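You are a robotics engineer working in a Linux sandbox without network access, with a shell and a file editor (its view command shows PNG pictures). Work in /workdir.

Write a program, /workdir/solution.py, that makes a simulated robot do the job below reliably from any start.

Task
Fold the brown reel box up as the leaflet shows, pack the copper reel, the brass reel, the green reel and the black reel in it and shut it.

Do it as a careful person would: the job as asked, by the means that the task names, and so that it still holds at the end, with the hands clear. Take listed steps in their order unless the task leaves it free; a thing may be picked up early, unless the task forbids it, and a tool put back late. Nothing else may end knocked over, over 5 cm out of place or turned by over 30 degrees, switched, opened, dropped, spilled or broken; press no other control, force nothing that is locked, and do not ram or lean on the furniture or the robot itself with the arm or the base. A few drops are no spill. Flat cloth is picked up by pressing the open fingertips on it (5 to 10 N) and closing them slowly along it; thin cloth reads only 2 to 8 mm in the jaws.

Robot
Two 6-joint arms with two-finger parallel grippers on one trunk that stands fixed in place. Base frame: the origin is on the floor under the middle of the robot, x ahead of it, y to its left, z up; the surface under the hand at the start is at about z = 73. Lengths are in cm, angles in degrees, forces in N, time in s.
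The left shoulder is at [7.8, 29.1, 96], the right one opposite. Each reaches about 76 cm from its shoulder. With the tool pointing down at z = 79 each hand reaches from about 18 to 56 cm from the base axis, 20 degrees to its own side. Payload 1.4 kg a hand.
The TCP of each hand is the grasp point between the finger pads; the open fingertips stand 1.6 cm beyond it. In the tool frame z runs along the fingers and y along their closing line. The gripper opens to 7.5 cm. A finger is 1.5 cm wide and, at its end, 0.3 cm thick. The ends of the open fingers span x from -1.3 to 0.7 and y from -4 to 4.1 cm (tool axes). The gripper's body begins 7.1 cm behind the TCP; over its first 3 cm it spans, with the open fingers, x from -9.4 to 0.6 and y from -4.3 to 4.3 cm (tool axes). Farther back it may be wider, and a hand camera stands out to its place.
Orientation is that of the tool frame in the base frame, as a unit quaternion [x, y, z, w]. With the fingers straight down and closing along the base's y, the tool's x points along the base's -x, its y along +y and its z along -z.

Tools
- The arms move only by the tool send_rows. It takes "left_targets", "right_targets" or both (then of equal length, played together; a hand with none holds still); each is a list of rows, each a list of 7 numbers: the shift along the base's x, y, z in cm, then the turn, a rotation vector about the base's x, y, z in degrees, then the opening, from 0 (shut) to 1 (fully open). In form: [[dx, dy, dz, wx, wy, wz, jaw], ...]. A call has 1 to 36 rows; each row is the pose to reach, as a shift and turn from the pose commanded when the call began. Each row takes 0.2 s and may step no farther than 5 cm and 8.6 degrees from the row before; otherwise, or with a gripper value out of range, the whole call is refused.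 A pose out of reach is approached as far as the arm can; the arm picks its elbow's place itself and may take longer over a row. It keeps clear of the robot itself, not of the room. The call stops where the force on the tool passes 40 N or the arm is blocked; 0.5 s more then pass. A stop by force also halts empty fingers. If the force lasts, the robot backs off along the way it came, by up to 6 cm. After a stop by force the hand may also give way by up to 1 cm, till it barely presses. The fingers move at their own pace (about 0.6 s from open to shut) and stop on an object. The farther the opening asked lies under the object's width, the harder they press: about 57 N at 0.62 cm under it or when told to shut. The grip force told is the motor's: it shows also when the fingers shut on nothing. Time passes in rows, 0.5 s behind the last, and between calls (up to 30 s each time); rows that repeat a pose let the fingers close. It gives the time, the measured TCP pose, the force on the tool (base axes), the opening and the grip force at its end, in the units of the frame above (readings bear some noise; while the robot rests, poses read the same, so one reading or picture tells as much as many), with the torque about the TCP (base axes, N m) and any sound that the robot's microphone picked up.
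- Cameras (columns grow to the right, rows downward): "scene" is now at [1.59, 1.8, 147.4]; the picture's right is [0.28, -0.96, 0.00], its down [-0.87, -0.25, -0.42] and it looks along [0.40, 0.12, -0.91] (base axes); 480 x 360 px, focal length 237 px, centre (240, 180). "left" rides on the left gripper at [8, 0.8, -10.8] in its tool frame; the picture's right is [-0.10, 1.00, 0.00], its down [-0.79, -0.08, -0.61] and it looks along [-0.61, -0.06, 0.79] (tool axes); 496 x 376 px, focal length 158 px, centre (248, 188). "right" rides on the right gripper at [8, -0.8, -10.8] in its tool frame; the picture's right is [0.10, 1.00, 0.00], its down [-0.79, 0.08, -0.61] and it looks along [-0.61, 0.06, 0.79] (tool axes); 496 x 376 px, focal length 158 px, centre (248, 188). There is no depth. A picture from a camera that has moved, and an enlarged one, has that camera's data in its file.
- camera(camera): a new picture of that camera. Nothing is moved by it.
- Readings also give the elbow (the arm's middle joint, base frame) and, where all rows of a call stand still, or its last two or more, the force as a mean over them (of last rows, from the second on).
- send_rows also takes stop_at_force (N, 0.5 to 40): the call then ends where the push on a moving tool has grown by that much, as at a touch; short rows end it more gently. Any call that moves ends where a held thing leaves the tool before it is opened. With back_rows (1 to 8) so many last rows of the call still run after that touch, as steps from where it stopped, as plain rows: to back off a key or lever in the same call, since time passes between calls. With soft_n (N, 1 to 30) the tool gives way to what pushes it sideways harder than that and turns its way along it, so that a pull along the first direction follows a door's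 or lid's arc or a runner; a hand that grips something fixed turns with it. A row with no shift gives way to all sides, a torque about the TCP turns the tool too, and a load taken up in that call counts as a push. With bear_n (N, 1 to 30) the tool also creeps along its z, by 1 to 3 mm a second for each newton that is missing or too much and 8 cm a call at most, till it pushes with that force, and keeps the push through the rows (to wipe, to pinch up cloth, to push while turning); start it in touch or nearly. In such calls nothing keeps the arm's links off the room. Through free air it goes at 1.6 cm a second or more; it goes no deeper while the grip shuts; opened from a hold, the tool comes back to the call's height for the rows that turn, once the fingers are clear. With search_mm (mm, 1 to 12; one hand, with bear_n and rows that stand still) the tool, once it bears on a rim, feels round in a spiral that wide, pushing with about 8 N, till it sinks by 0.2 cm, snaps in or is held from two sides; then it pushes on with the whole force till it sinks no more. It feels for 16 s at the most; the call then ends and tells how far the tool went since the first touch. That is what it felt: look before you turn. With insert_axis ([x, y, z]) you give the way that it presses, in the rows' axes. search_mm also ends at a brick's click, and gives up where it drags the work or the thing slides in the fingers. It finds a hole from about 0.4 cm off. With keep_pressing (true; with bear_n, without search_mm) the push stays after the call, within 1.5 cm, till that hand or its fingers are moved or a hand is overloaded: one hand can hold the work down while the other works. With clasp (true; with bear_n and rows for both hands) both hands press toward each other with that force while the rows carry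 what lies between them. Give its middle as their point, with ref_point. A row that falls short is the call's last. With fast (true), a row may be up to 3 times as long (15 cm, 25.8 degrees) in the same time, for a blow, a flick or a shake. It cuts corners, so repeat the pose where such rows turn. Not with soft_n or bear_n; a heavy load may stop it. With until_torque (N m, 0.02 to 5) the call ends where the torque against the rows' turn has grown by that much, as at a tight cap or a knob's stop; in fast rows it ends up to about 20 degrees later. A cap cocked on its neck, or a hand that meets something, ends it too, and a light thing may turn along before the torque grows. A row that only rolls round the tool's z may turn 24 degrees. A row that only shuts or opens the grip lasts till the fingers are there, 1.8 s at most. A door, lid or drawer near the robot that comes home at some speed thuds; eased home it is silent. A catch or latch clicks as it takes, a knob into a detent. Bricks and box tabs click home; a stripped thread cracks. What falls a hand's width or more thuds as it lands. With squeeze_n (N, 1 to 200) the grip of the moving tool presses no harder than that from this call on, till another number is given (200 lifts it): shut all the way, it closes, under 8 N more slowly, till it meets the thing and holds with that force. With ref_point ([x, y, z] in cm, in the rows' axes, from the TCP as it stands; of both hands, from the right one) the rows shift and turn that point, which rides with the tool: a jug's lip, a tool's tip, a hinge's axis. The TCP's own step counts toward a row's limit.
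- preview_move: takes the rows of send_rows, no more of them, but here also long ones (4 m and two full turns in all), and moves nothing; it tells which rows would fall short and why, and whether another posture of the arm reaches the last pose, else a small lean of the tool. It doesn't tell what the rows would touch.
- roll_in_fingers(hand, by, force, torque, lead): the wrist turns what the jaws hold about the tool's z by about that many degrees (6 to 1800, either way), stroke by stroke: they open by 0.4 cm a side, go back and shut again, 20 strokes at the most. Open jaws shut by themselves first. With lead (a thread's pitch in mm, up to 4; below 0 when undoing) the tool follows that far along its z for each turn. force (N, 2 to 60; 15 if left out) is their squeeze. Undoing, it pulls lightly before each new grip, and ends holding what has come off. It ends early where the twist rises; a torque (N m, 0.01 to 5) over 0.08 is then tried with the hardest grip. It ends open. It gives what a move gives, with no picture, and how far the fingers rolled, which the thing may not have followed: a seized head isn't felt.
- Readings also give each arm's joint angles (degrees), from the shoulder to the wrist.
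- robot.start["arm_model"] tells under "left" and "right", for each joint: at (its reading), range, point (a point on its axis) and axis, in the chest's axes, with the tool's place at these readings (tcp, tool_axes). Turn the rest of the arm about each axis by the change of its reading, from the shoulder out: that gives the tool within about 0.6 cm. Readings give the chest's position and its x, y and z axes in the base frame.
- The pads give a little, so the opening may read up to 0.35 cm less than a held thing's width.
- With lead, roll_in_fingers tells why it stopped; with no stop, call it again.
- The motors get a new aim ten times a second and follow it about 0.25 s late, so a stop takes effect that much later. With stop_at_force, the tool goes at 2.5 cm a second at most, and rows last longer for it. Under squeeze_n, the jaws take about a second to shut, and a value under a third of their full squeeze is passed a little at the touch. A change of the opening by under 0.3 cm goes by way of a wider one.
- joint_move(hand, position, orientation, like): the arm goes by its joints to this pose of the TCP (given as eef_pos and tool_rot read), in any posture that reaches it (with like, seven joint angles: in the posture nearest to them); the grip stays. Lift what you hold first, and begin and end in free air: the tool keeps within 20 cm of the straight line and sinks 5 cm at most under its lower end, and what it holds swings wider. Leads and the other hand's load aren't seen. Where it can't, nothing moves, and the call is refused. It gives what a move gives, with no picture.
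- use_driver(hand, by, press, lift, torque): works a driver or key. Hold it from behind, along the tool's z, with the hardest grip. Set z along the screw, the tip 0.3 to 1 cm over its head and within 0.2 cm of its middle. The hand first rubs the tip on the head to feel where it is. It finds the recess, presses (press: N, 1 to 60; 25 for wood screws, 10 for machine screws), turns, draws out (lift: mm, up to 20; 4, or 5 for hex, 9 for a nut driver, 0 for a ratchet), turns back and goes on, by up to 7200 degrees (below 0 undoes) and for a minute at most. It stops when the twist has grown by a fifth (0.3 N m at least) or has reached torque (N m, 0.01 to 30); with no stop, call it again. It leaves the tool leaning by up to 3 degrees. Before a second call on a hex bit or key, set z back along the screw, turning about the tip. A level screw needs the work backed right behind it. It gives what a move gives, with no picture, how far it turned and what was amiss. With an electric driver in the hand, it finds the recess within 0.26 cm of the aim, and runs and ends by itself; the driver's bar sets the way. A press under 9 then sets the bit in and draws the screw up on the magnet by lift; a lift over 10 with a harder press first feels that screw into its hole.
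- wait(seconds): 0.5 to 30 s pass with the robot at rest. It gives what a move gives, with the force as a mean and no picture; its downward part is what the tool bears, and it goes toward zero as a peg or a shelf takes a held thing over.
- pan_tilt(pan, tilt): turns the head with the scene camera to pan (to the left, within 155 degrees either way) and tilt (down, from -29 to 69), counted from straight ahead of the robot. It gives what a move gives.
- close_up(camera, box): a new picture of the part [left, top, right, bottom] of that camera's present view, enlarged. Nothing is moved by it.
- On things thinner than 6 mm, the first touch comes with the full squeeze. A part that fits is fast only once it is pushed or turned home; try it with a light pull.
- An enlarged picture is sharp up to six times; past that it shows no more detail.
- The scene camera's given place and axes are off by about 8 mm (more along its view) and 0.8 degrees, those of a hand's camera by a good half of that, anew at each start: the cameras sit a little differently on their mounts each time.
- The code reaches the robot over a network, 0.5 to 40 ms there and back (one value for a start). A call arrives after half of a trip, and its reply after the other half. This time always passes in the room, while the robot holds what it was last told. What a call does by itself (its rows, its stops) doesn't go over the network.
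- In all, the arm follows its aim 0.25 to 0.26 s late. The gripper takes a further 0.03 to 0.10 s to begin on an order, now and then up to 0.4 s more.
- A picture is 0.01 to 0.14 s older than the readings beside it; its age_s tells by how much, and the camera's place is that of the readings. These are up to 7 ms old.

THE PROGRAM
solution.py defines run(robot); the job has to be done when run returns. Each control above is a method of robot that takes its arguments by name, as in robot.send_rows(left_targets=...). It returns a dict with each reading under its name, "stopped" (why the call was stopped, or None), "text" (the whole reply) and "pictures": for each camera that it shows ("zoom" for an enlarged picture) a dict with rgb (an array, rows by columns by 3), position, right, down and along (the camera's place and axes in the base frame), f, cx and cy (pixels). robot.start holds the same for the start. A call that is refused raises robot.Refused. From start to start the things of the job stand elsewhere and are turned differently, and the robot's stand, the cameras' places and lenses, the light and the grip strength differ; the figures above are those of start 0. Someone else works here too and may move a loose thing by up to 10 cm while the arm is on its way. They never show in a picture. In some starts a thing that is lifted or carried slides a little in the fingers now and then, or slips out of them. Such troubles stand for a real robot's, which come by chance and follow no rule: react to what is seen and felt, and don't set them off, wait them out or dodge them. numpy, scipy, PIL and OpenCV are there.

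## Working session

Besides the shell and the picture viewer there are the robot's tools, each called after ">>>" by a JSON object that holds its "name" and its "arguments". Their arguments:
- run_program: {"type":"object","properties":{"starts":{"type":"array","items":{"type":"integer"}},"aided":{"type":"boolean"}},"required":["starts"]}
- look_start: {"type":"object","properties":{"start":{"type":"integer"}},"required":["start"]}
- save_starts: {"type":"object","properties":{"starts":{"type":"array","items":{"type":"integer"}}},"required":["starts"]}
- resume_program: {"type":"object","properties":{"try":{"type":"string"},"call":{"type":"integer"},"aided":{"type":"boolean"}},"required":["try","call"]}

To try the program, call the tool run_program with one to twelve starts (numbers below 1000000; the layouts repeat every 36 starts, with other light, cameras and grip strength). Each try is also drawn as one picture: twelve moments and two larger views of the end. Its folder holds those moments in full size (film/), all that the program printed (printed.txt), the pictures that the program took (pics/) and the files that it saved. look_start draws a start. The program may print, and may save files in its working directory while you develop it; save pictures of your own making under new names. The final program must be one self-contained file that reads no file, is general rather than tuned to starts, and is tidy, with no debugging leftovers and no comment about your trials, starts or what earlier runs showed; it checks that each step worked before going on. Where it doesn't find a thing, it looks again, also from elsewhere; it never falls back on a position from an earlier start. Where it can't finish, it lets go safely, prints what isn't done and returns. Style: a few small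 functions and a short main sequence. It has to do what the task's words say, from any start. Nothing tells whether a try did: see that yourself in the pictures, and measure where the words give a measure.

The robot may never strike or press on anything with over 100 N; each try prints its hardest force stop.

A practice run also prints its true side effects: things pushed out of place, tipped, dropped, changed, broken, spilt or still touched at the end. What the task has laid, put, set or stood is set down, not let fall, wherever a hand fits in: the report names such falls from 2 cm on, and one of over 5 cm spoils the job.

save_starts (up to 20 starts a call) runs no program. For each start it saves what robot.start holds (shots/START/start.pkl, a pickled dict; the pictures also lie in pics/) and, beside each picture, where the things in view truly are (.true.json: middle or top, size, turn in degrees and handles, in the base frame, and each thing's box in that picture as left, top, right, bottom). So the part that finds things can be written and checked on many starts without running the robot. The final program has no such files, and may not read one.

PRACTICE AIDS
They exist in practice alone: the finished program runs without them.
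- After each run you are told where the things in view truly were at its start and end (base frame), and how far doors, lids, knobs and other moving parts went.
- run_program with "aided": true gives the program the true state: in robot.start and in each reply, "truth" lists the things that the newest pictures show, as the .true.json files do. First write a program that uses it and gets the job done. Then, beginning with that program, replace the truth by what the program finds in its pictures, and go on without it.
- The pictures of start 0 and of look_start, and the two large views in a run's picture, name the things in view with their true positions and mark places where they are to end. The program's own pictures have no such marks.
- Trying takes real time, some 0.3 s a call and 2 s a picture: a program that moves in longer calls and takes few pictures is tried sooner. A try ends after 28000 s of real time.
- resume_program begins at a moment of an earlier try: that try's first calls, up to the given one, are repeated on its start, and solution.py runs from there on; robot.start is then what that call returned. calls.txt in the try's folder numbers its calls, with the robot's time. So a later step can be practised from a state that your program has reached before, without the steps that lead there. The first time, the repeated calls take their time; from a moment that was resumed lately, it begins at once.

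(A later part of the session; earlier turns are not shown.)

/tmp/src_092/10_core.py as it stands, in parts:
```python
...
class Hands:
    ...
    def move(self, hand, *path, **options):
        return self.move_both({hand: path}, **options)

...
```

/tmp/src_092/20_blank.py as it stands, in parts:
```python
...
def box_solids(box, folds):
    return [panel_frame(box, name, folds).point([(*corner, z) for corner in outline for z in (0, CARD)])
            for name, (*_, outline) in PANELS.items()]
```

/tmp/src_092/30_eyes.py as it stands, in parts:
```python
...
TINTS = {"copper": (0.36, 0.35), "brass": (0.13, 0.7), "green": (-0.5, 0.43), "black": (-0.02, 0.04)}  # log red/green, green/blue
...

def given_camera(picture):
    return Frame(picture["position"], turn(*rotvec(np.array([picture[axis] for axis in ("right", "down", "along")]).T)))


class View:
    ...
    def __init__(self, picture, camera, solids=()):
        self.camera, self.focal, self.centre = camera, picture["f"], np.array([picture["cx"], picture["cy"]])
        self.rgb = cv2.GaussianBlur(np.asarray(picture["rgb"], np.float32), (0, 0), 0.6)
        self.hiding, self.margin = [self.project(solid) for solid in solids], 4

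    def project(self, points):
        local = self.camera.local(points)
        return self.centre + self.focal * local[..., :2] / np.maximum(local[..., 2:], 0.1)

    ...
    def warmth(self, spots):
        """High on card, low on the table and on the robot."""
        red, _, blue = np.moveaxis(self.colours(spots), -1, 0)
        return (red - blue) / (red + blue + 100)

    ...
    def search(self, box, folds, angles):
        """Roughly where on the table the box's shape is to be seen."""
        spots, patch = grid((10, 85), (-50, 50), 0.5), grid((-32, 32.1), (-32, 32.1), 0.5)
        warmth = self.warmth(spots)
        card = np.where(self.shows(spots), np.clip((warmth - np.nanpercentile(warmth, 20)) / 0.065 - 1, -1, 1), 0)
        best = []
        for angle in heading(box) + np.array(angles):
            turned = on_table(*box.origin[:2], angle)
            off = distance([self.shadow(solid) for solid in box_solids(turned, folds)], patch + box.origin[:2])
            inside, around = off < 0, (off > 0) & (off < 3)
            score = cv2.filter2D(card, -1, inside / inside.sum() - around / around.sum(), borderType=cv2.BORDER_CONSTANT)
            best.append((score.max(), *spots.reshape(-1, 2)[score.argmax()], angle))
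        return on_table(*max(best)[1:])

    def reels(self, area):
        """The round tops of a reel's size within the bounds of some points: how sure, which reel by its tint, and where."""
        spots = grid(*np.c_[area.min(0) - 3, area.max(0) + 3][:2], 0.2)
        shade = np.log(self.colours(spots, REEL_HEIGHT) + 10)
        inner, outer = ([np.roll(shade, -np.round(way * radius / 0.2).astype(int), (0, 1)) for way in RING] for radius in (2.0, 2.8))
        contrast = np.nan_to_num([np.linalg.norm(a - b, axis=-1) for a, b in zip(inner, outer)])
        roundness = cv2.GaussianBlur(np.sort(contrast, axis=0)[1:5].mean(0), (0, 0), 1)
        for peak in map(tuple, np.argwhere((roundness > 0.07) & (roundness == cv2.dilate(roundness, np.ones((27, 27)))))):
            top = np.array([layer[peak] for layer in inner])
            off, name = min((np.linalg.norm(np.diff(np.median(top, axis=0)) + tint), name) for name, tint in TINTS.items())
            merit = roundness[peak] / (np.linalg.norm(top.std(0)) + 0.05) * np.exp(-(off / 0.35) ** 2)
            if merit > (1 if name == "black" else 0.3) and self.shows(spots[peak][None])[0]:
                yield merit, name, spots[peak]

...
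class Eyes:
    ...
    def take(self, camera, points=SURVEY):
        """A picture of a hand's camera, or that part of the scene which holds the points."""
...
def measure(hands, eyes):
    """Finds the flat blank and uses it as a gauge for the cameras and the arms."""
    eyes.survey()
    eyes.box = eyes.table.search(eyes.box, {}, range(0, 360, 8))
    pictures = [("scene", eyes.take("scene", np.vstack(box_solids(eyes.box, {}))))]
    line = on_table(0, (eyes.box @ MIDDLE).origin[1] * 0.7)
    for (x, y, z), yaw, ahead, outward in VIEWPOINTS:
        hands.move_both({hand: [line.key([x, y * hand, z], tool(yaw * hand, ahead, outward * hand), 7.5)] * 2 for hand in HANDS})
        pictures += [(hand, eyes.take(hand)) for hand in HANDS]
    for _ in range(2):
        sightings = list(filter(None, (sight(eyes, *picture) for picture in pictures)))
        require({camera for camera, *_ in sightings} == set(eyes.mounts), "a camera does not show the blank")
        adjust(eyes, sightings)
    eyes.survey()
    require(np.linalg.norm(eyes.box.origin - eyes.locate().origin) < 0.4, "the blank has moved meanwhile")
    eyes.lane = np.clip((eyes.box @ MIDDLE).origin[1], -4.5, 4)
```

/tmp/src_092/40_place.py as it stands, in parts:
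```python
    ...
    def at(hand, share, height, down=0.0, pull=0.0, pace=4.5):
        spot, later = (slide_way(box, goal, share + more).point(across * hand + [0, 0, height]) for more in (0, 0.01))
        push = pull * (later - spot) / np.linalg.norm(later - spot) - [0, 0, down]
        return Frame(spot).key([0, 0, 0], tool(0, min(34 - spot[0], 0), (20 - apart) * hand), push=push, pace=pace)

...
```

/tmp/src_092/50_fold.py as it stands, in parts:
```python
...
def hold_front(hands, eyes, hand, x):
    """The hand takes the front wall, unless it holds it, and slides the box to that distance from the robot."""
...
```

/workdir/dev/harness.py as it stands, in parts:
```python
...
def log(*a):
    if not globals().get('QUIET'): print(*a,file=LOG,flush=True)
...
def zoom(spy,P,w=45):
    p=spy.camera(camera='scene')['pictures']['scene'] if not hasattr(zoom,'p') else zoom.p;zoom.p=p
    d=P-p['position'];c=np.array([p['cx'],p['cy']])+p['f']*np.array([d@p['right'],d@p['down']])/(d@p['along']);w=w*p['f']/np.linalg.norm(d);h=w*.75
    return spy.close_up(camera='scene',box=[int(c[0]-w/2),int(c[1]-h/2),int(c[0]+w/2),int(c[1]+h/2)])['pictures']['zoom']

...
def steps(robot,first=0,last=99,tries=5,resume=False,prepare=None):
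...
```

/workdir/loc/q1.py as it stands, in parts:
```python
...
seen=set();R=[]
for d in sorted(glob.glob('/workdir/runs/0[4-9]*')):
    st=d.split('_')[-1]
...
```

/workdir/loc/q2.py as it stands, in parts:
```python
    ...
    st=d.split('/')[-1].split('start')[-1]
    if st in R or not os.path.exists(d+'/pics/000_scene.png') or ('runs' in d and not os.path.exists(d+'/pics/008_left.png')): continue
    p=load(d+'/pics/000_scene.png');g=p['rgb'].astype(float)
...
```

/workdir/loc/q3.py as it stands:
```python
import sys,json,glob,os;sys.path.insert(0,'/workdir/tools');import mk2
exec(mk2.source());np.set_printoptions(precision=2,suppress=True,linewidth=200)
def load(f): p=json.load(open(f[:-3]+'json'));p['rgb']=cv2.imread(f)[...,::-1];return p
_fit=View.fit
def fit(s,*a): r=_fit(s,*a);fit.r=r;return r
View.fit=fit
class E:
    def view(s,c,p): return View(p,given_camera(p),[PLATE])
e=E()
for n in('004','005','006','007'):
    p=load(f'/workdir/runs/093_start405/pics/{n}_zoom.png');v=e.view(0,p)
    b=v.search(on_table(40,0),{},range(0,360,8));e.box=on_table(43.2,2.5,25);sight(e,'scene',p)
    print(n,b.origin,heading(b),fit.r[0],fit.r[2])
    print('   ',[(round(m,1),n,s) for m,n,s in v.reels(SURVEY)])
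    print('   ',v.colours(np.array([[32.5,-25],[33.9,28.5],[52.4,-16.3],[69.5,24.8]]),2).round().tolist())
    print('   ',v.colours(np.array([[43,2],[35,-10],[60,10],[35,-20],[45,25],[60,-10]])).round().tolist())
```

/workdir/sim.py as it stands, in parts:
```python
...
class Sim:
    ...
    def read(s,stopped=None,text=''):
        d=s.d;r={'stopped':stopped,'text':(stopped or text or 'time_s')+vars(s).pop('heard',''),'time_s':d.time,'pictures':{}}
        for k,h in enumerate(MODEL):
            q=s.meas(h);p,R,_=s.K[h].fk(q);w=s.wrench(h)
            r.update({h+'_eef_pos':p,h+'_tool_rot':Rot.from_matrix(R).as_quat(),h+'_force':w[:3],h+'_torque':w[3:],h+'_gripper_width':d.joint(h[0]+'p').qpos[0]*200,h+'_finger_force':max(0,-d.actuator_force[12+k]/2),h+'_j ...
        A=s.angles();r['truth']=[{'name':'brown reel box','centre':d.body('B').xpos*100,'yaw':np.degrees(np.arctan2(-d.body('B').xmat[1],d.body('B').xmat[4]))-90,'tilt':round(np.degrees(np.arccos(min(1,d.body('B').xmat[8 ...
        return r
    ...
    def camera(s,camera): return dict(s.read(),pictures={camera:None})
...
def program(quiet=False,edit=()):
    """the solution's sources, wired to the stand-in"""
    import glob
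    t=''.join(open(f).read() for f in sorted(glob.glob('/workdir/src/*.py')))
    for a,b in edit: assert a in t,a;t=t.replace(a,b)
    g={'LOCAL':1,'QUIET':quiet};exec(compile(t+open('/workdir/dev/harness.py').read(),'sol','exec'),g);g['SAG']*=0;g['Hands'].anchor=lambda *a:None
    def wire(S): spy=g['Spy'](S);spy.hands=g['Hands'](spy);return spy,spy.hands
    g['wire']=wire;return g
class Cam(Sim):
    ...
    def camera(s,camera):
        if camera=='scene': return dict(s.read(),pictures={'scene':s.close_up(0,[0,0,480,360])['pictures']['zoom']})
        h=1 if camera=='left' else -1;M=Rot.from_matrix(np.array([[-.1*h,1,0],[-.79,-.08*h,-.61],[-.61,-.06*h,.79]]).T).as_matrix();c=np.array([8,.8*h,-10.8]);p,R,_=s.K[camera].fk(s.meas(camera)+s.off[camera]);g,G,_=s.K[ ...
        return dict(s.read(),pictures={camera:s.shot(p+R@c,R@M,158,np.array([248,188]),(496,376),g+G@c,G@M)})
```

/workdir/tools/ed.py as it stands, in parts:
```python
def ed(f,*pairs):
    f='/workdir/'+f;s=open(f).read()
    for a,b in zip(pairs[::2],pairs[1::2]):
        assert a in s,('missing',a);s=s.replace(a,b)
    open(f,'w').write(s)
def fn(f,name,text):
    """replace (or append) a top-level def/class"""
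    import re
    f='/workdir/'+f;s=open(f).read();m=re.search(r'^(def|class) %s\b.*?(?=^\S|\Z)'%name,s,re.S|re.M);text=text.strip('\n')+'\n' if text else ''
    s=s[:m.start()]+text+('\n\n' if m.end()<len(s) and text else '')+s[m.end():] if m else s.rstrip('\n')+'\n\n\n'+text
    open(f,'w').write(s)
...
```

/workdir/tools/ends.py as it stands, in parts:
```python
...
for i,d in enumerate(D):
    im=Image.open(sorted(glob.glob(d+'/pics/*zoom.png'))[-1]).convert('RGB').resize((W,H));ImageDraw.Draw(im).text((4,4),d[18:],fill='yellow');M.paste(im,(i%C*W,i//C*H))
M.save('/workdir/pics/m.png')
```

View /workdir/pics/m.png

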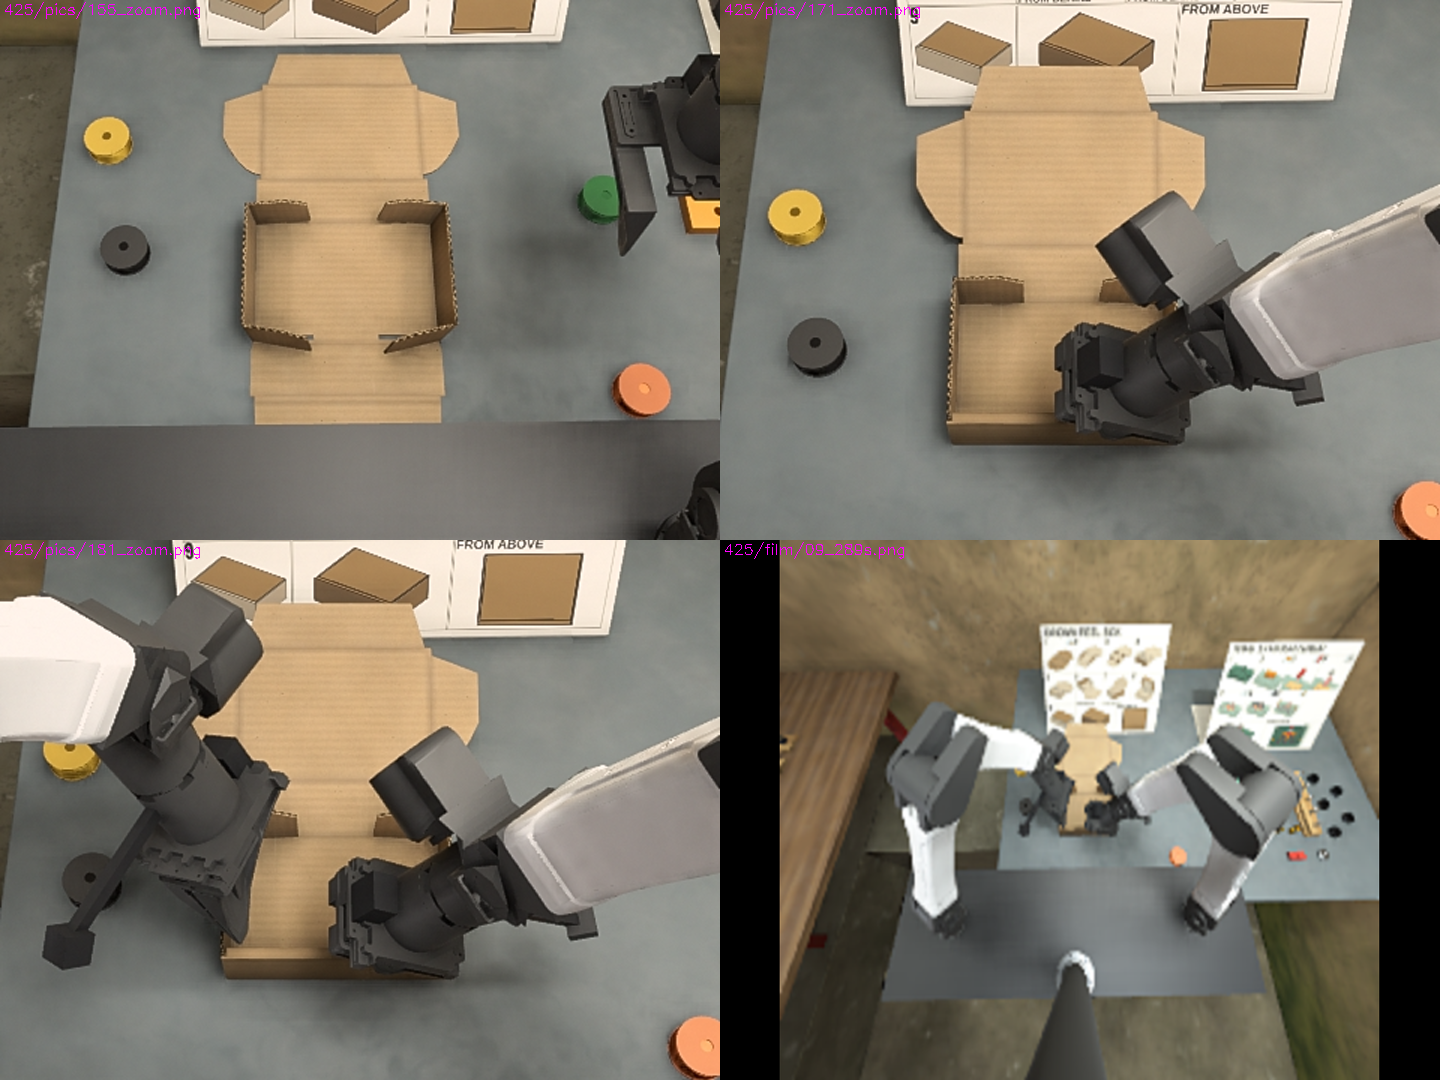

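```bash
cd /workdir && cat dev/harness.py | cut -c1-260
```

```text
# ======== development harness (not part of the final program)
import sys,pickle,re,os
np.set_printoptions(precision=2,suppress=True,linewidth=200)
SH={'right side':'RS','left side':'LS','right front ear':'RF','left front ear':'LF','right back ear':'RB','left back ear':'LB','front wall':'FW','wall top':'WT','inner wall':'IW','back wall':'BW','lid':'LID','lid flap':'FL','right lid wing':'RW','left lid wing
LOG=None if 'LOCAL' in globals() else open('log.txt','w')
def log(*a):
    if not globals().get('QUIET'): print(*a,file=LOG,flush=True)
class Spy:
    def __init__(s,robot):
        s.robot=robot;s.start=robot.start;s.Refused=robot.Refused;s.T={};s.seen={};s.n=0;s.split=0;s.strict=0;s.hands=None;s.last=None;s.take(s.start)
    def take(s,r):
        for t in r.get('truth',[]): s.T[t['name']]=t
    def ang(s,k): return s.T['brown reel box '+{v:n for n,v in SH.items()}[k]]['now']
    def box(s):
        if not s.T: return Frame([0,0,TABLE])
        b=s.T['brown reel box'];return Frame([*b['centre'][:2],TABLE],turn(z=b['yaw']+90))
    def __getattr__(s,name):
        def call(**kw):
            f=sys._getframe(1)
            while f.f_code.co_name in('move','move_both','wait','let_go','<dictcomp>','<listcomp>'): f=f.f_back
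            tag=f.f_code.co_name;T=[k for k in kw if k.endswith('_targets')]
            if not(s.split and name=='send_rows'): return s.one(name,kw,tag,True)
            n=len(kw[T[0]])
            for a in range(0,n,s.split):
                part={k:[[*np.subtract(r[:3],b[:3]).tolist(),*rotvec(turn(*r[3:6])@turn(*b[3:6]).T).tolist(),r[6]] for b in[kw[k][a-1] if a else [0]*6] for r in kw[k][a:a+s.split]] for k in T}
                r=s.one(name,{**kw,**part},f'{tag}.{a+s.split}',a+s.split>=n)
                if r['stopped']: break
            return r
        return call
    def one(s,name,kw,tag,end):
        try: r=getattr(s.robot,name)(**kw)
        except s.Refused as e: log('   REFUSED',name,tag,e);raise
        s.n+=1;s.take(r)
        if name not in('send_rows','wait'): return r
        t=f"#{s.n} {tag}{'(w)'*(name=='wait')} t={r['time_s']:.0f}"
        if 'brown reel box' in s.T:
            b=s.T['brown reel box'];now=np.r_[b['centre'],b['yaw']+90,b['tilt']]-[0,0,73.1,0,0]
            if s.last is None or (abs(now-s.last)>[.25,.25,.25,1.5,1.5]).any(): s.last=now;t+=' box(%.1f,%.1f,%.1f;%.0f/%.0f)'%tuple(now)
        for k,v in SH.items():
            a=s.T.get('brown reel box '+k,{}).get('now',0)
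            if abs(a-s.seen.get(v,0))>1.4: s.seen[v]=a;t+=f' {v}={a:.0f}'
        for h,n in HANDS.items():
            if n+'_targets' in kw and s.hands:
                A=s.hands.arms[h];w=r[n+'_gripper_width'];e=A.true_pose(A.joints(r)).point([-.15,A.key[FINGER]*w/2,1.6])-A.key[TIP]
                t+=f" |{n[0]}"+(' e%.1f,%.1f,%.1f'%tuple(e) if end and abs(e).max()>.35 else '')+f" F{np.linalg.norm(r[n+'_force']):.0f} w{w:.2f}"+(f"/{r[n+'_finger_force']:.0f}" if 1<r[n+'_finger_force'] and w>.1 else '')
        t+=''.join(' >>'+l.replace('approached as far as the arm can','').replace('(the readings are from after the stop); the commanded pose is now the measured one','')[:150] for l in r['text'].split('\n') if not l.startswith(('left_','right_','chest','head'
        if BAD: t+=' !!'+max(BAD)[1];BAD.clear()
        log(t.replace('-0.0','0').replace('0.','.').replace('-.','-.') if 0 else t,s.robot.note(f'{s.n} {tag}') if 'LOCAL' in globals() else '')
        if s.strict and r['stopped']: raise Missed('stop')
        return r
    def stage(s,name,*state):
        h=s.hands;h.robot=None;rd=h.reading;h.reading=None
        dump=lambda o:('@',type(o).__name__,dump(vars(o))) if type(o).__name__ in CLASSES else {k:dump(v) for k,v in o.items()} if isinstance(o,dict) else [dump(v) for v in o] if isinstance(o,list) else o
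        if 'LOCAL' not in globals():
            with open('data.pkl','ab') as f: pickle.dump(dict(name=name,n=s.n,state=pickle.dumps((s.n,dump([h,*state]))).hex()),f)
        h.robot=s;h.reading=rd;log(f'== {name} (call {s.n})',' '.join(f'{k}={s.ang(k):.0f}' for k in s.seen))
    def load(s):
        def undo(o):
            if isinstance(o,tuple) and len(o)==3 and isinstance(o[0],str) and o[0]=='@': x=object.__new__(globals()[o[1]]);vars(x).update(undo(o[2]));return x
            return {k:undo(v) for k,v in o.items()} if isinstance(o,dict) else [undo(v) for v in o] if isinstance(o,list) else o
        s.n,st=pickle.loads(bytes.fromhex(STATE));st=undo(st);s.hands=st[0];s.hands.robot=s;s.hands.reading=s.start;return st
CLASSES=('Hands','Arm','Frame','Eyes','Box')
BAD=[];_aim=Arm.aim
def aim(s,key):
    r=_aim(s,key);p=s.forward(s.q)[0];d=np.linalg.norm(p.point([-.15,key[FINGER]*key[GAP]/2,1.6])+s.shift-key[TIP])
    a=np.linalg.norm(rotvec(p.axes@tool(*key[TURN]).T))
    if d>.3 or a>2: BAD.append((a,f'ik {s.name[0]} {np.degrees(s.q).round().astype(int).tolist()} {a:.0f}/{d:.1f}'))
    return r
Arm.aim=aim
OFFS0={-1:np.radians([.11,.07,-.79,.38,2.38,2.38]),1:np.radians([-.88,-.05,-.86,1.11,-.38,-1.])}
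def zoom(spy,P,w=45):
    p=spy.camera(camera='scene')['pictures']['scene'] if not hasattr(zoom,'p') else zoom.p;zoom.p=p
    d=P-p['position'];c=np.array([p['cx'],p['cy']])+p['f']*np.array([d@p['right'],d@p['down']])/(d@p['along']);w=w*p['f']/np.linalg.norm(d);h=w*.75
    return spy.close_up(camera='scene',box=[int(c[0]-w/2),int(c[1]-h/2),int(c[0]+w/2),int(c[1]+h/2)])['pictures']['zoom']

PN={'front':'FW','back':'BW','lid':'LID','flap':'FL',**{(n,h):c+k for n,k in(('side','S'),('wing','W')) for h,c in((1,'L'),(-1,'R'))}}
_locate,_match,_survey=Eyes.locate,Eyes.match,Eyes.survey;SHARES=[]
def match(s,view,*a): r=_match(s,view,*a);SHARES.append(r[0]);match.view=view;return r
def locate(s,*G):
    SHARES.clear();before=dict(box=(s.box.origin,s.box.axes),folds=dict(s.folds),G=G);tag=sys._getframe(1).f_code.co_name
    try: return _locate(s,*G)
    finally:
        spy=s.robot;b=spy.box();A=lambda k:spy.T.get('brown reel box '+{v:n for n,v in SH.items()}[k],{}).get('now',np.nan)
        log(f'   see {tag}',np.array(SHARES),('err' if spy.T else 'at')+' %.1f,%.1f,%.1f'%(*(s.box.origin-b.origin)[:2],heading(s.box)-heading(b)),*[f'{k}={s.folds[n]:.0f}/{A(k):.0f}' for n,k in PN.items() if s.folds[n]!=before['folds'][n]],*[f"tip={s.folds['f
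        if 'LOCAL' not in globals():
            v=match.view
            with open('looks.pkl','ab') as f: pickle.dump(dict(before,tag=tag,n=spy.n,T=dict(spy.T),view={**vars(v),'rgb':v.rgb.round().astype('u1'),'camera':(v.camera.origin,v.camera.axes)}),f)
def survey(s):
    _survey(s);T=s.robot.T;log('   reels',*[n[:2]+('(%.1f,%.1f,%.1f)'%tuple(np.subtract(T[n+' reel']['centre'],[0,0,74])) if n+' reel' in T else '')+(':%.1f'%np.linalg.norm(s.reels[n]-T[n+' reel']['centre'][:2]) if n in s.reels and n+' reel' in T else '(%.1f,%
Eyes.locate,Eyes.match,Eyes.survey=locate,match,survey
_reels=View.reels
def reels(s,area):
    R=list(_reels(s,area))
    if s.camera.origin[2]<120: log('   hand sees',*['%s %.1f off %.1f'%(n,m,np.linalg.norm(p-area.mean(0)[:2])) for m,n,p in R] or ['NOTHING'])
    return R
View.reels=reels
def steps(robot,first=0,last=99,tries=5,resume=False,prepare=None):
    spy=Spy(robot)
    if resume: H,E=spy.load();E.hands,E.robot=H,spy;p=spy.camera(camera='scene')['pictures']['scene'];E.whole=View(p,given_camera(p))
    else: H=spy.hands=Hands(spy);E=Eyes(H)
    if prepare: prepare(spy,H,E)
    steps.spy=spy;steps.misses=[]
    for i,(what,step) in list(enumerate(STEPS))[first:last]:
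        for t in range(tries):
            try: step(H,E);break
            except Missed as e: log('!!! MISSED',what,e);steps.misses.append(f'{i}:{str(e)[:28]}');H.retreat()
        else: return False
        keep=E.hands,E.robot,E.whole,E.table;E.hands=E.robot=E.whole=E.table=None;spy.stage(str(i+1),E);E.hands,E.robot,E.whole,E.table=keep
    return True
```

```bash
cd /workdir && python3 - <<'E'
import glob,re
for f in sorted(glob.glob('runs/07[3-9]*/log.txt')+glob.glob('runs/08*/log.txt')+glob.glob('runs/09[12]*/log.txt')):
    s=open(f).read();o=[]
    for k in(7,8,9,10):
        m=re.search(r'^== %d .*?(?=^== |\Z)'%k,s,re.S|re.M)
        if m: o.append(' '.join(x or '!' for x in re.findall(r'see hold_front.*BW=(-?\d+(?:/\d+)?)|MISSED',m[0])))
    if len(o)>2: print(f[5:-8].replace('_start',':'),' | '.join(o),end=' ;; ')
E
echo
```

```text
073:85 19 | 24 | 13 12 | 14 42 ;; 073:92 19 | 26 | 12 12 | 13 42 ;; 073:94 16 | 23 | 13 13 | 12 43 ;; 073:95 16 ! 40 39 | 28 | 13 14 | 9 38 ;; 073:96 20 | 23 | 12 12 | 14 41 ;; 073:97 17 | 23 | 13 13 | 14 42 ;; 073:98 16 | 24 | 13 12 | 13 36 ;; 073:99 18 | 22 | 11 11 | 14 36 ;; 078:100 20 | 24 | 13 12 | 13 39 ;; 078:102 18 | 26 | 14 14 | 15 35 ;; 078:103 16 | 26 | 13 13 | 13 36 ;; 078:104 17 | 22 | 13 14 | 14 43 ;; 078:105 20 | 24 | 13 12 | 13 40 ;; 078:107 18 | 25 | 13 13 | 13 33 ;; 079:95 25/25 | 12/14 12/14 |  ;; 080:123456 18 ! 43 41 | 27 | 16 16 | 13 35 ;; 080:271828 18 | 25 | 13 13 | 15 43 ;; 080:31415 16 ! 41 40 | 29 | 14 14 | 11 41 ;; 080:500012 17 | 23 | 13 13 | 13 43 ;; 080:777001 18 | 25 | 13 14 | 14 41 ;; 080:999999 18 ! 42 41 | 27 | 14 14 | 15 42 ;; 084:31415 25/25 | 13/14 13/14 |  ;; 085:95 22/23 | 12/14 12/13 |  ;; 091:361 19 | 23 | 13 13 | 14 43 ;; 091:365 19 | 21 | 13 13 | 14 43 ;; 091:371 18 | 19 | 13 13 | 14 39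 ;; 091:374 16 | 25 | 12 13 | 14 40 ;; 091:375 17 | 21 | 12 12 | 13 39 ;; 091:376 17 | 25 | 13 13 | 15 43 ;; 091:377 19 | 23 | 13 13 | 13 40 ;; 091:378 14 | 21 | 12 12 | 14 41 ;; 091:379 20 | 22 | 12 12 | 14 41 ;; 091:381 16 | 20 | 13 13 | 13 43 ;; 091:389 16 | 24 | 13 13 | 14 43 ;; 091:394 17 | 26 | 13 13 | 14 43 ;; 092:398 23 | 24 | 11 11 | 13 45 ;; 092:400 18 | 26 | 12 13 | 12 40 ;; 092:401 20 | 24 | 12 12 | 14 44 ;; 092:406 18 | 25 | 13 13 | 13 43 ;; 092:408 18 | 24 | 13 13 | 13 40 ;; 092:411 8 | 23 | 12 12 | 11 39 ;; 092:412 17 | 24 | 14 13 | 13 43 ;; 092:414 15 | 23 ! 5 5 ! 4 5 | 8 12 | 10 40 ;; 092:417 19 | 22 | 13 13 | 14 43 ;; 092:425 25 | 26 | 2 2 ! -0 -1 ! -1 -0 ! ;; 092:437 18 | 21 | 12 13 | 14 43 ;; 
```

```bash
cd /workdir && sed -n '/^== 8/,/^== 10/p' runs/092_start414/log.txt | grep -v withdraw | cut -c1-200; grep reels runs/092_start414/log.txt | sed -n 3,5p; grep -h -A1 -E "^#[0-9]+ grip_panel" runs/09[12]*/log.txt | grep -c fold_wing; for r in runs/09[12]_start*; do echo ${r:14} $(sed -n '/^== 8/,/^== 10/p' $r/log.txt | grep -B1 'fold_wing(w)' | grep -v '(w)' | cut -d'|' -f2); done
```

```text
== 8 (call 158) 
#159 hold_front t=311 |r F3 w0.87/53 
   see hold_front [0.88] at 31.0,-4.7,0.1 BW=23/nan FL=54/nan
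#161 grip_panel t=316 |l F3 w0.24/53 
#162 fold_wing t=319 |l e-1.2,1.1,-1.4 F5 w0.24/53 
#163 fold_wing t=321 |l e0.1,-1.8,0.6 F6 w2.45 >>stopped in row 6 (left hand): the force on the tool passed its limit at 40 N  
!!! MISSED fold the left wing stopped in row 6 (left hand): the force on the tool passed its limit at 40 N (the readings are from after the stop); the commanded pose is now the measured one
   see hold_front [0.85] at 31.3,-5.0,-3.1 BW=5/nan FL=57/nan
#174 hold_front t=341 |r e-0.3,-0.1,-0.4 F5 w0.85/53 
#175 hold_front t=342 |r F2 w0.85/53 
   see hold_front [0.83] at 31.2,-4.6,-0.6 BW=5/nan FL=57/nan
#177 grip_panel t=346 |l F2 w0.21/53 
#178 fold_wing t=349 |l e-1.0,1.4,-1.3 F3 w0.21/53 
#179 fold_wing t=351 |l e-0.8,-1.5,-0.2 F8 w2.97 
#180 fold_wing(w) t=354 
#181 fold_wing t=358 |l F2 w7.40 
   see fold_wing [0.99 0.99 0.82] at 31.1,-4.7,-1.1 BW=3/nan FL=57/nan LW=68/nan
!!! MISSED fold the left wing the wing does not stand
   see hold_front [0.9] at 31.0,-4.6,-1.0 BW=4/nan FL=56/nan
#191 hold_front t=376 |r e-0.4,0.0,-0.1 F4 w0.87/53 
#192 hold_front t=376 |r e-0.4,0.1,-0.2 F6 w0.87/53 
   see hold_front [0.9] at 30.6,-4.6,-0.2 BW=5/nan FL=55/nan
#194 grip_panel t=380 |l F2 w0.20/53 
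#195 fold_wing t=382 |l e-1.1,1.2,-1.5 F5 w0.20/54 
#196 fold_wing t=384 |l e0.3,0.2,0.9 F14 w3.00 
#197 fold_wing(w) t=387 
#198 fold_wing t=391 |l F3 w7.47 
   see fold_wing [0.93 0.93 0.75] at 30.9,-4.9,-1.4 BW=13/nan FL=55/nan LW=93/nan
== 9 (call 199) 
   see hold_front [0.72] at 32.0,-4.8,-1.4 BW=8/nan FL=67/nan
#204 hold_front t=403 |l e-0.4,0.2,-0.3 F3 w0.85/53 
#205 hold_front t=404 |l F2 w0.85/53 
   see hold_front [0.99] at 31.4,-4.5,-0.3 BW=12/nan FL=55/nan
#207 grip_panel t=408 |r F2 w0.22/53 
#208 fold_wing t=411 |r e0.1,0.6,0.5 F7 w0.20/53 
#209 fold_wing t=413 |r e-0.6,0.1,-0.1 F11 w3.01 
#210 fold_wing(w) t=416 
#211 fold_wing t=419 |r F2 w7.50 
   see fold_wing [0.89 0.81 0.81] at 31.4,-4.1,1.5 BW=11/nan FL=56/nan RW=96/nan
== 10 (call 212) 
   reels co(58.4,-30.2,) br(66.0,11.4,) gr(31.6,-36.8,) bl(46.2,11.6,)
   reels co(58.4,-30.2,) br(66.0,11.4,) gr(31.6,-36.8,) bl(41.8,15.8,)
   reels co(58.4,-30.2,) br(66.0,11.4,) gr(31.6,-36.8,) bl(41.8,15.8,)
47
361 l e-0.5,1.1,0.1 F12 w2.96 -- r e-0.4,-1.1,0.2 F14 w2.93
365 l e-0.4,0.7,0.1 F11 w2.95 -- r e-0.4,-0.4,0.0 F12 w2.96
371 l e-0.5,0.5,0.2 F15 w2.93 -- r e-0.4,-0.2,0.2 F11 w3.02
374 l e-0.3,1.2,0.4 F14 w2.93 -- r e-0.4,-0.4,0.1 F12 w2.85
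375 l e-0.5,0.5,0.0 F14 w2.99 -- r e-0.3,-0.9,-0.1 F12 w3.02
376 l e-0.4,1.2,0.2 F14 w2.91 -- r e-0.5,-0.6,0.0 F14 w2.90
377 l e-0.4,0.6,-0.0 F14 w2.94 -- r e-0.3,-0.7,0.2 F13 w2.96
378 l e1.0,-1.2,1.4 F13 w3.04 -- r e-0.4,-0.2,-0.1 F11 w2.94
379 l e-0.5,1.4,0.3 F13 w2.98 -- r e-0.2,-0.5,0.0 F11 w2.94
381 l e-0.3,1.4,0.4 F12 w2.95 -- r e-0.3,-0.8,0.1 F14 w2.98
389 l e-0.4,0.9,0.1 F12 w2.97 -- r e-0.4,-0.5,0.1 F13 w2.97
394 l e-0.6,1.3,0.3 F15 w2.95 -- r e-0.3,-0.8,0.0 F13 w2.96
398 l e-0.5,1.2,0.2 F13 w2.98 -- r e-0.2,-0.7,0.3 F14 w2.93
400 l e-0.6,1.1,0.2 F13 w2.99 -- r e-0.3,-0.4,0.2 F12 w3.02
401 l e-0.6,1.2,0.1 F13 w2.95 -- r e-0.4,-0.4,0.0 F14 w2.95
405
406 l e-0.4,0.8,0.1 F12 w2.97 -- r F12 w2.90
408 l e-0.3,0.7,0.2 F13 w2.96 -- r e-0.3,-1.3,0.1 F12 w2.96
411 l e-0.4,0.4,-0.0 F12 w2.96 -- r e-0.5,-0.2,-0.2 F12 w2.91
412 l e-0.4,0.5,0.0 F13 w2.89 -- r e-0.4,-0.7,0.1 F15 w2.95
414 l e-0.8,-1.5,-0.2 F8 w2.97 -- l e0.3,0.2,0.9 F14 w3.00 -- r e-0.6,0.1,-0.1 F11 w3.01
417 l e-0.4,1.1,0.3 F13 w2.96 -- r e-0.4,-0.7,0.1 F14 w2.93
425 l e-0.8,1.5,0.0 F13 w2.99
437 l e-0.5,1.5,0.2 F15 w2.99 -- r e-0.6,-0.2,-0.1 F12 w2.99
```

```bash
cd /workdir && for r in runs/09[12]_start* runs/07[38]_* runs/080_*; do echo ${r:14} $(sed -n '/^== 8/,/^== 10/p' $r/log.txt | grep -A1 'grip_panel' | grep fold_wing | cut -d'|' -f2 | cut -d'w' -f1) $(grep 'see fold_wing' $r/log.txt | grep -o '[LR]W=[0-9]*'); done | paste - - ; sed -n '/^== 1 /,/^== 5/p' runs/092_start414/log.txt | grep -E "roll_ear|raise_side" | cut -c1-90
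```

```text
361 l F2 r F7 LW=92 RW=95	365 l e-0.1,-0.3,0.5 F7 r e0.2,0.1,0.4 F6 LW=95 RW=99
371 l e-0.1,-0.3,0.4 F4 r e0.1,0.3,0.6 F7 LW=96 RW=95	374 l e0.2,-0.1,0.5 F7 r e0.1,0.2,0.5 F7 LW=93 RW=95
375 l e-0.1,-0.4,0.6 F8 r e0.3,0.6,0.5 F6 LW=96 RW=93	376 l e0.0,-0.2,0.5 F8 r F3 LW=92 RW=99
377 l F7 r e0.2,0.6,0.7 F6 LW=97 RW=93	378 l e-1.1,1.1,-1.3 F5 r e0.0,0.3,0.4 F8 LW=90 RW=99
379 l F6 r e0.3,0.4,0.4 F8 LW=90 RW=97	381 l e0.2,-0.0,0.5 F2 r e-0.0,0.5,0.5 F4 LW=90 RW=95
389 l F7 r e-0.0,0.3,0.4 F5 LW=94 RW=97	394 l e-0.3,-0.2,0.4 F6 r e0.1,0.4,0.5 F6 LW=92 RW=95
398 l F8 r e0.2,0.5,0.7 F3 LW=90 RW=96	400 l F5 r e0.3,0.3,0.5 F1 LW=93 RW=95
401 l e-0.2,-0.4,0.4 F8 r e0.2,0.3,0.5 F6 LW=90 RW=99	405
406 l F7 r e0.2,0.4,0.4 F5 LW=93 RW=98	408 l e-0.1,-0.2,0.4 F8 r e0.2,0.3,0.4 F9 LW=94 RW=94
411 l e-0.0,-0.3,0.4 F7 r e0.0,0.4,0.3 F6 LW=97 RW=94	412 l e0.2,-0.4,0.5 F7 r e0.2,0.2,0.6 F5 LW=94 RW=98
414 l e-1.2,1.1,-1.4 F5 l e-1.0,1.4,-1.3 F3 l e-1.1,1.2,-1.5 F5 r e0.1,0.6,0.5 F7 LW=68 LW=93 RW=96	417 l e0.0,-0.2,0.5 F4 r e-0.1,0.4,0.4 F6 LW=91 RW=95
425 l e0.3,-0.6,0.8 F4 LW=90	437 l F7 r e0.2,0.3,0.5 F7 LW=89 RW=99
85 l e-0.1,-0.1,0.5 F7 r e0.1,0.3,0.6 F6 LW=92 RW=97	92 l e0.1,-0.3,0.7 F8 r e-0.2,0.6,0.4 F5 LW=92 RW=98
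94 l F6 r e0.3,0.5,0.6 F5 LW=93 RW=99	95 l e-0.6,0.5,-0.4 F3 r e0.3,0.5,0.7 F7 LW=90 RW=98
96 l e0.1,0.1,0.4 F6 r e-0.1,0.7,0.8 F7 LW=90 RW=99	97 l e-0.0,0.1,0.5 F7 r e0.2,0.4,0.6 F6 LW=95 RW=94
98 l e0.2,-0.5,0.4 F5 r e0.2,0.4,0.5 F6 LW=90 RW=95	99 l F7 r e0.2,0.6,0.7 F7 LW=98 RW=90
100 l e-0.3,-0.4,0.6 F7 r e0.0,0.8,0.9 F3 LW=93 RW=95	102 l F7 r e0.2,0.4,0.5 F5 LW=97 RW=90
103 l e-0.0,-0.5,0.7 F6 r e0.3,0.3,0.5 F7 LW=95 RW=90	104 l e0.1,-0.4,0.4 F6 r e0.3,0.5,0.8 F5 LW=92 RW=100
105 l e-0.2,-0.2,0.4 F5 r e0.2,0.5,0.6 F6 LW=93 RW=94	107 l e-0.0,-0.1,0.5 F6 r e0.1,0.4,0.8 F7 LW=97 RW=90
123456 l F4 r e0.1,0.4,0.4 F4 LW=97 RW=90	271828 l e-0.1,-0.5,0.6 F5 r e0.1,0.5,0.4 F3 LW=97 RW=95
31415 l e0.2,-0.5,0.3 F2 r e0.1,0.3,0.5 F4 LW=95 RW=95	500012 l F7 r F4 LW=94 RW=99
777001 l e-0.1,-0.3,0.4 F5 r e0.0,0.5,0.4 F4 LW=95 RW=97	999999 l e-0.1,-0.5,0.3 F4 r e-0.0,0.5,0.5 F4 LW=96 RW=95
#64 raise_side t=96 |l F2 w0.00 |r e-0.4,-0.3,-0.2 F16 w0.00 
#65 raise_side t=98 |l e0.2,-0.7,0.3 F4 w0.00 
#66 raise_side t=100 |l e-0.0,0.6,0.4 F14 w0.00 
#67 raise_side(w) t=105 
#68 raise_side t=107 |l F5 w0.00 
#86 raise_side t=136 |l e-0.4,0.3,0.0 F19 w0.00 |r F2 w0.00 
#87 raise_side t=139 |r F5 w0.00 
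#88 raise_side t=140 |r e-0.2,-0.9,-0.2 F13 w0.00 
#89 raise_side(w) t=146 
#90 raise_side t=148 |r F2 w0.00 
#96 roll_ear t=161 |l e-0.0,0.0,0.4 F7 w0.22/53 
#97 roll_ear t=165 |l e0.0,0.1,0.4 F4 w0.22/54 
#98 roll_ear(w) t=167 
#99 roll_ear t=169 |l F1 w3.00 
#101 roll_ear t=175 |l F2 w0.20/54 
#102 roll_ear t=180 |l e0.5,-0.0,0.3 F4 w0.21/53 
#103 roll_ear(w) t=185 
#104 roll_ear t=187 |l e0.1,0.6,0.0 F5 w3.04 
#107 raise_side t=196 |l e-0.6,0.2,0.0 F19 w0.01 |r F2 w0.00 
#108 raise_side t=198 |r e0.6,1.8,0.6 F2 w0.00 
#109 raise_side t=200 |r F14 w0.00 
#110 raise_side(w) t=205 
#111 raise_side t=207 |r F1 w0.00 
#117 roll_ear t=221 |r F1 w0.19/53 !!ik r [28, 22, 135, 39, 59, -116] 3/0.0 
#118 roll_ear t=225 |r e0.3,0.0,0.4 F14 w0.21/53 !!ik r [36, 12, 149, -8, 85, 1] 6/0.0 
#119 roll_ear(w) t=227 
#120 roll_ear t=229 |r F3 w3.04 !!ik r [37, 11, 152, -13, 85, -3] 3/0.0 
#122 roll_ear t=235 |r F2 w0.20/53 
#123 roll_ear t=240 |r e0.4,-0.0,0.3 F5 w0.20/53 
#124 roll_ear(w) t=245 
#125 roll_ear t=248 |r F1 w2.96 
```

```bash
cd /workdir && PYTHONPATH=tools python3 - <<'E'
from ed import *
ed('src/30_eyes.py',
'''        self.hiding, self.margin = [self.project(solid) for solid in solids], 4
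''','''        self.hiding, self.margin = [self.project(solid) for solid in solids], 4
        self.gain = 80 / np.clip(255 - np.median(self.rgb), 20, 80)  # an overexposed picture has pale colours
''',
'return (red - blue) / (red + blue + 100)','return self.gain * (red - blue) / (red + blue + 100)',
'''            best.append((score.max(), *spots.reshape(-1, 2)[score.argmax()], angle))''',
'''            best.append((score[near].max(), *spots[near][score[near].argmax()], angle))''',
'''        best = []
''','''        near, best = (abs(spots - [40, 0]) < [20, 28]).all(-1), []
''',
'"""Roughly where on the table the box\'s shape is to be seen."""','"""Roughly where, within reach of both hands, the box\'s shape is to be seen."""',
'''            off, name = min((np.linalg.norm(np.diff(np.median(top, axis=0)) + tint), name) for name, tint in TINTS.items())
''','''            off, name = min((off_tint(np.median(top, axis=0), tint), name) for name, tint in TINTS.items())
''',
'''def given_camera(picture):''','''def off_tint(shade, tint):
    """How far the logarithm of a colour is from a tint. Where red is overexposed, the top is copper or brass."""
    off = np.diff(shade) + tint
    return np.hypot(off[0] if shade[0] < np.log(260) else tint[0] < 0, off[1])


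def given_camera(picture):''')
E
python3 loc/q3.py | sed 's/np.float64//g;s/array//g' | grep -v '\[\['; cat > dev/e4.py <<'E'
def run(robot):
    def prep(spy,H,E): spy.split=2
    _gp=grip_panel
    def gp(hands,hand,at,fold):
        _gp(hands,hand,at,fold);hands.robot.camera(camera='left');zoom(hands.robot,np.array([45,0,76.]),50)
        for k in (at(0.6, 70, 0), at(0.25, 100, 0, down=1), at(0, 122, 0, down=2)):
            hands.move(hand,k);hands.robot.camera(camera='left');zoom(hands.robot,np.array([45,0,76.]),50)
        raise SystemError
    globals()['grip_panel']=gp
    with suppress(SystemError): print(steps(robot,8,9,1,resume=True,prepare=prep),steps.misses)
E
python3 tools/mk2.py e4 092_start414 8
```

```text
004 [55.5  9.5 73. ] -160.00000000000003 [-4.07  1.12 13.9  -3.65  1.88  1.14] 0.6101694915254238
    [((0.4), 'brass', ([ 20. , -50.8])), ((1.4), 'copper', ([ 31.2, -26.6])), ((2.5), 'copper', ([33., 27.])), ((3.1), 'green', ([ 51., -18.])), ((4.3), 'black', ([68.2, 22.6]))]
005 [42.   2.5 73. ] 24.000000000000004 [ 0.64 -1.04 -1.15  0.54 -0.76  0.99] 0.8036363636363636
    [((3.8), 'copper', ([33., 27.])), ((4.9), 'green', ([ 51., -18.])), ((5.3), 'black', ([68.2, 22.6]))]
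006 [42.   2.5 73. ] 24.000000000000004 [ 0.57 -0.96 -1.09  0.48 -0.77  0.97] 0.9051094890510949
    [((3.2), 'copper', ([ 31.2, -26.6])), ((1.4), 'brass', ([33. , 26.8])), ((5.0), 'green', ([ 51., -18.])), ((4.3), 'black', ([68.2, 22.6]))]
007 [42.  2. 73.] 24.000000000000004 [ 0.52 -0.9  -0.99  0.46 -0.75  0.89] 0.91
    [((5.2), 'green', ([ 51., -18.]))]
resume at call 158
```

```bash
cd /workdir && PYTHONPATH=tools python3 - <<'E'
from ed import *
fn('src/30_eyes.py','off_tint','')
ed('src/30_eyes.py',
'(off_tint(np','(self.off_tint(np',
'''    def reels(self, area):''','''    def off_tint(self, shade, tint):
        """How far the logarithm of a colour is from a tint. Overexposed red tells no more than that the colour is warm."""
        off = np.diff(shade) * np.sqrt(self.gain) + tint
        return np.hypot(off[0] if shade[0] < np.log(260) else tint[0] < 0, off[1])

    def reels(self, area):''',
'''    eyes.box = eyes.table.search(eyes.box, {}, range(0, 360, 8))
    pictures = [("scene", eyes.take("scene", np.vstack(box_solids(eyes.box, {}))))]
''','''    view = eyes.table
    for _ in range(2):
        eyes.box = view.search(eyes.box, {}, range(0, 360, 8))
        pictures = [("scene", eyes.take("scene", np.vstack(box_solids(eyes.box, {}))))]
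        view = eyes.view(*pictures[0])
''')
E
python3 loc/q3.py | sed 's/np.float64//g;s/array//g' | grep -v '\[\['
cat > loc/q4.py <<'E'
# reels on all stored survey zooms + hand pictures: old vs new source
import sys,json,glob,os
def src(d):
    G={};exec(''.join(open(f).read() for f in sorted(glob.glob(d+'/*.py'))),G);return G
A,B=src('/tmp/src_092'),src('/workdir/src');import cv2,numpy as np
def load(f): p=json.load(open(f[:-3]+'json'));p['rgb']=cv2.imread(f)[...,::-1];return p
seen=set();n=0
for d in sorted(glob.glob('/workdir/runs/0[4-9]*'))[::-1]:
    st=d.split('_')[-1]
    if st in seen or int(d[14:17])<48 or not os.path.exists(d+'/pics/008_left.png'): continue
    seen.add(st);f0=json.load(open(d+'/pics/004_zoom.json'))['f']
    F=[f for f in sorted(glob.glob(d+'/pics/*zoom.png')) if json.load(open(f[:-3]+'json'))['f']==f0]
    for f in F[:1]+F[-3:-2]:
        p=load(f);o=[];n+=1
        for G in A,B:
            v=G['View'](p,G['given_camera'](p),[G['PLATE']]);o.append({k:tuple(s.round()) for m,k,s in sorted(v.reels(G['SURVEY']))})
        if o[0]!=o[1] or v.gain>1: print(f,v.gain,str(o).replace('np.float64',''))
print(n)
E
python3 loc/q4.py
```

```text
004 [55.5  9.5 73. ] -160.00000000000003 [-4.07  1.12 13.9  -3.65  1.88  1.14] 0.6101694915254238
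    [((0.4), 'brass', ([ 20. , -50.8])), ((1.7), 'copper', ([ 31.2, -26.6])), ((2.1), 'brass', ([33., 27.])), ((2.7), 'green', ([ 51., -18.])), ((4.0), 'black', ([68.2, 22.6]))]
005 [42.   2.5 73. ] 24.000000000000004 [ 0.64 -1.04 -1.15  0.54 -0.76  0.99] 0.8036363636363636
    [((3.8), 'brass', ([33., 27.])), ((0.9), 'green', ([ 51., -18.])), ((4.7), 'black', ([68.2, 22.6]))]
006 [42.   2.5 73. ] 24.000000000000004 [ 0.57 -0.96 -1.09  0.48 -0.77  0.97] 0.9051094890510949
    [((2.7), 'brass', ([ 31.2, -26.6])), ((1.2), 'brass', ([33. , 26.8])), ((0.5), 'green', ([ 51., -18.])), ((3.9), 'black', ([68.2, 22.6]))]
007 [42.  2. 73.] 24.000000000000004 [ 0.52 -0.9  -0.99  0.46 -0.75  0.89] 0.91
    []
/workdir/runs/092_start408/pics/337_zoom.png 1.0 [{'brass': ((38.0), (9.0)), 'copper': ((33.0), (-0.0)), 'black': ((33.0), (6.0)), 'green': ((38.0), (3.0))}, {'brass': ((20.0), (-51.0)), 'copper': ((38.0), (9.0)), 'black': ((33.0), (6.0)), 'green': ((38.0), (3.0))}]
/workdir/runs/092_start405/pics/004_zoom.png 2.4359329 [{'brass': ((20.0), (-51.0)), 'black': ((68.0), (23.0)), 'green': ((51.0), (-18.0))}, {'brass': ((33.0), (27.0)), 'copper': ((31.0), (-27.0)), 'green': ((51.0), (-18.0)), 'black': ((68.0), (23.0))}]
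/workdir/runs/092_start405/pics/004_zoom.png 2.4359329 [{'brass': ((20.0), (-51.0)), 'black': ((68.0), (23.0)), 'green': ((51.0), (-18.0))}, {'brass': ((33.0), (27.0)), 'copper': ((31.0), (-27.0)), 'green': ((51.0), (-18.0)), 'black': ((68.0), (23.0))}]
/workdir/runs/067_start49/pics/004_zoom.png 1.0 [{'green': ((48.0), (-30.0)), 'brass': ((33.0), (15.0)), 'copper': ((32.0), (-39.0)), 'black': ((44.0), (15.0))}, {'green': ((48.0), (-30.0)), 'copper': ((33.0), (15.0)), 'black': ((44.0), (15.0))}]
/workdir/runs/067_start49/pics/172_zoom.png 1.0 [{'copper': ((32.0), (-39.0)), 'green': ((48.0), (-30.0)), 'brass': ((33.0), (15.0)), 'black': ((51.0), (20.0))}, {'copper': ((33.0), (15.0)), 'green': ((48.0), (-30.0)), 'black': ((51.0), (20.0))}]
/workdir/runs/049_start9/pics/249_zoom.png 1.0 [{'brass': ((39.0), (8.0)), 'copper': ((34.0), (-1.0)), 'green': ((39.0), (2.0)), 'black': ((56.0), (25.0))}, {'brass': ((22.0), (-51.0)), 'copper': ((39.0), (8.0)), 'green': ((39.0), (2.0)), 'black': ((56.0), (25.0))}]
165
```

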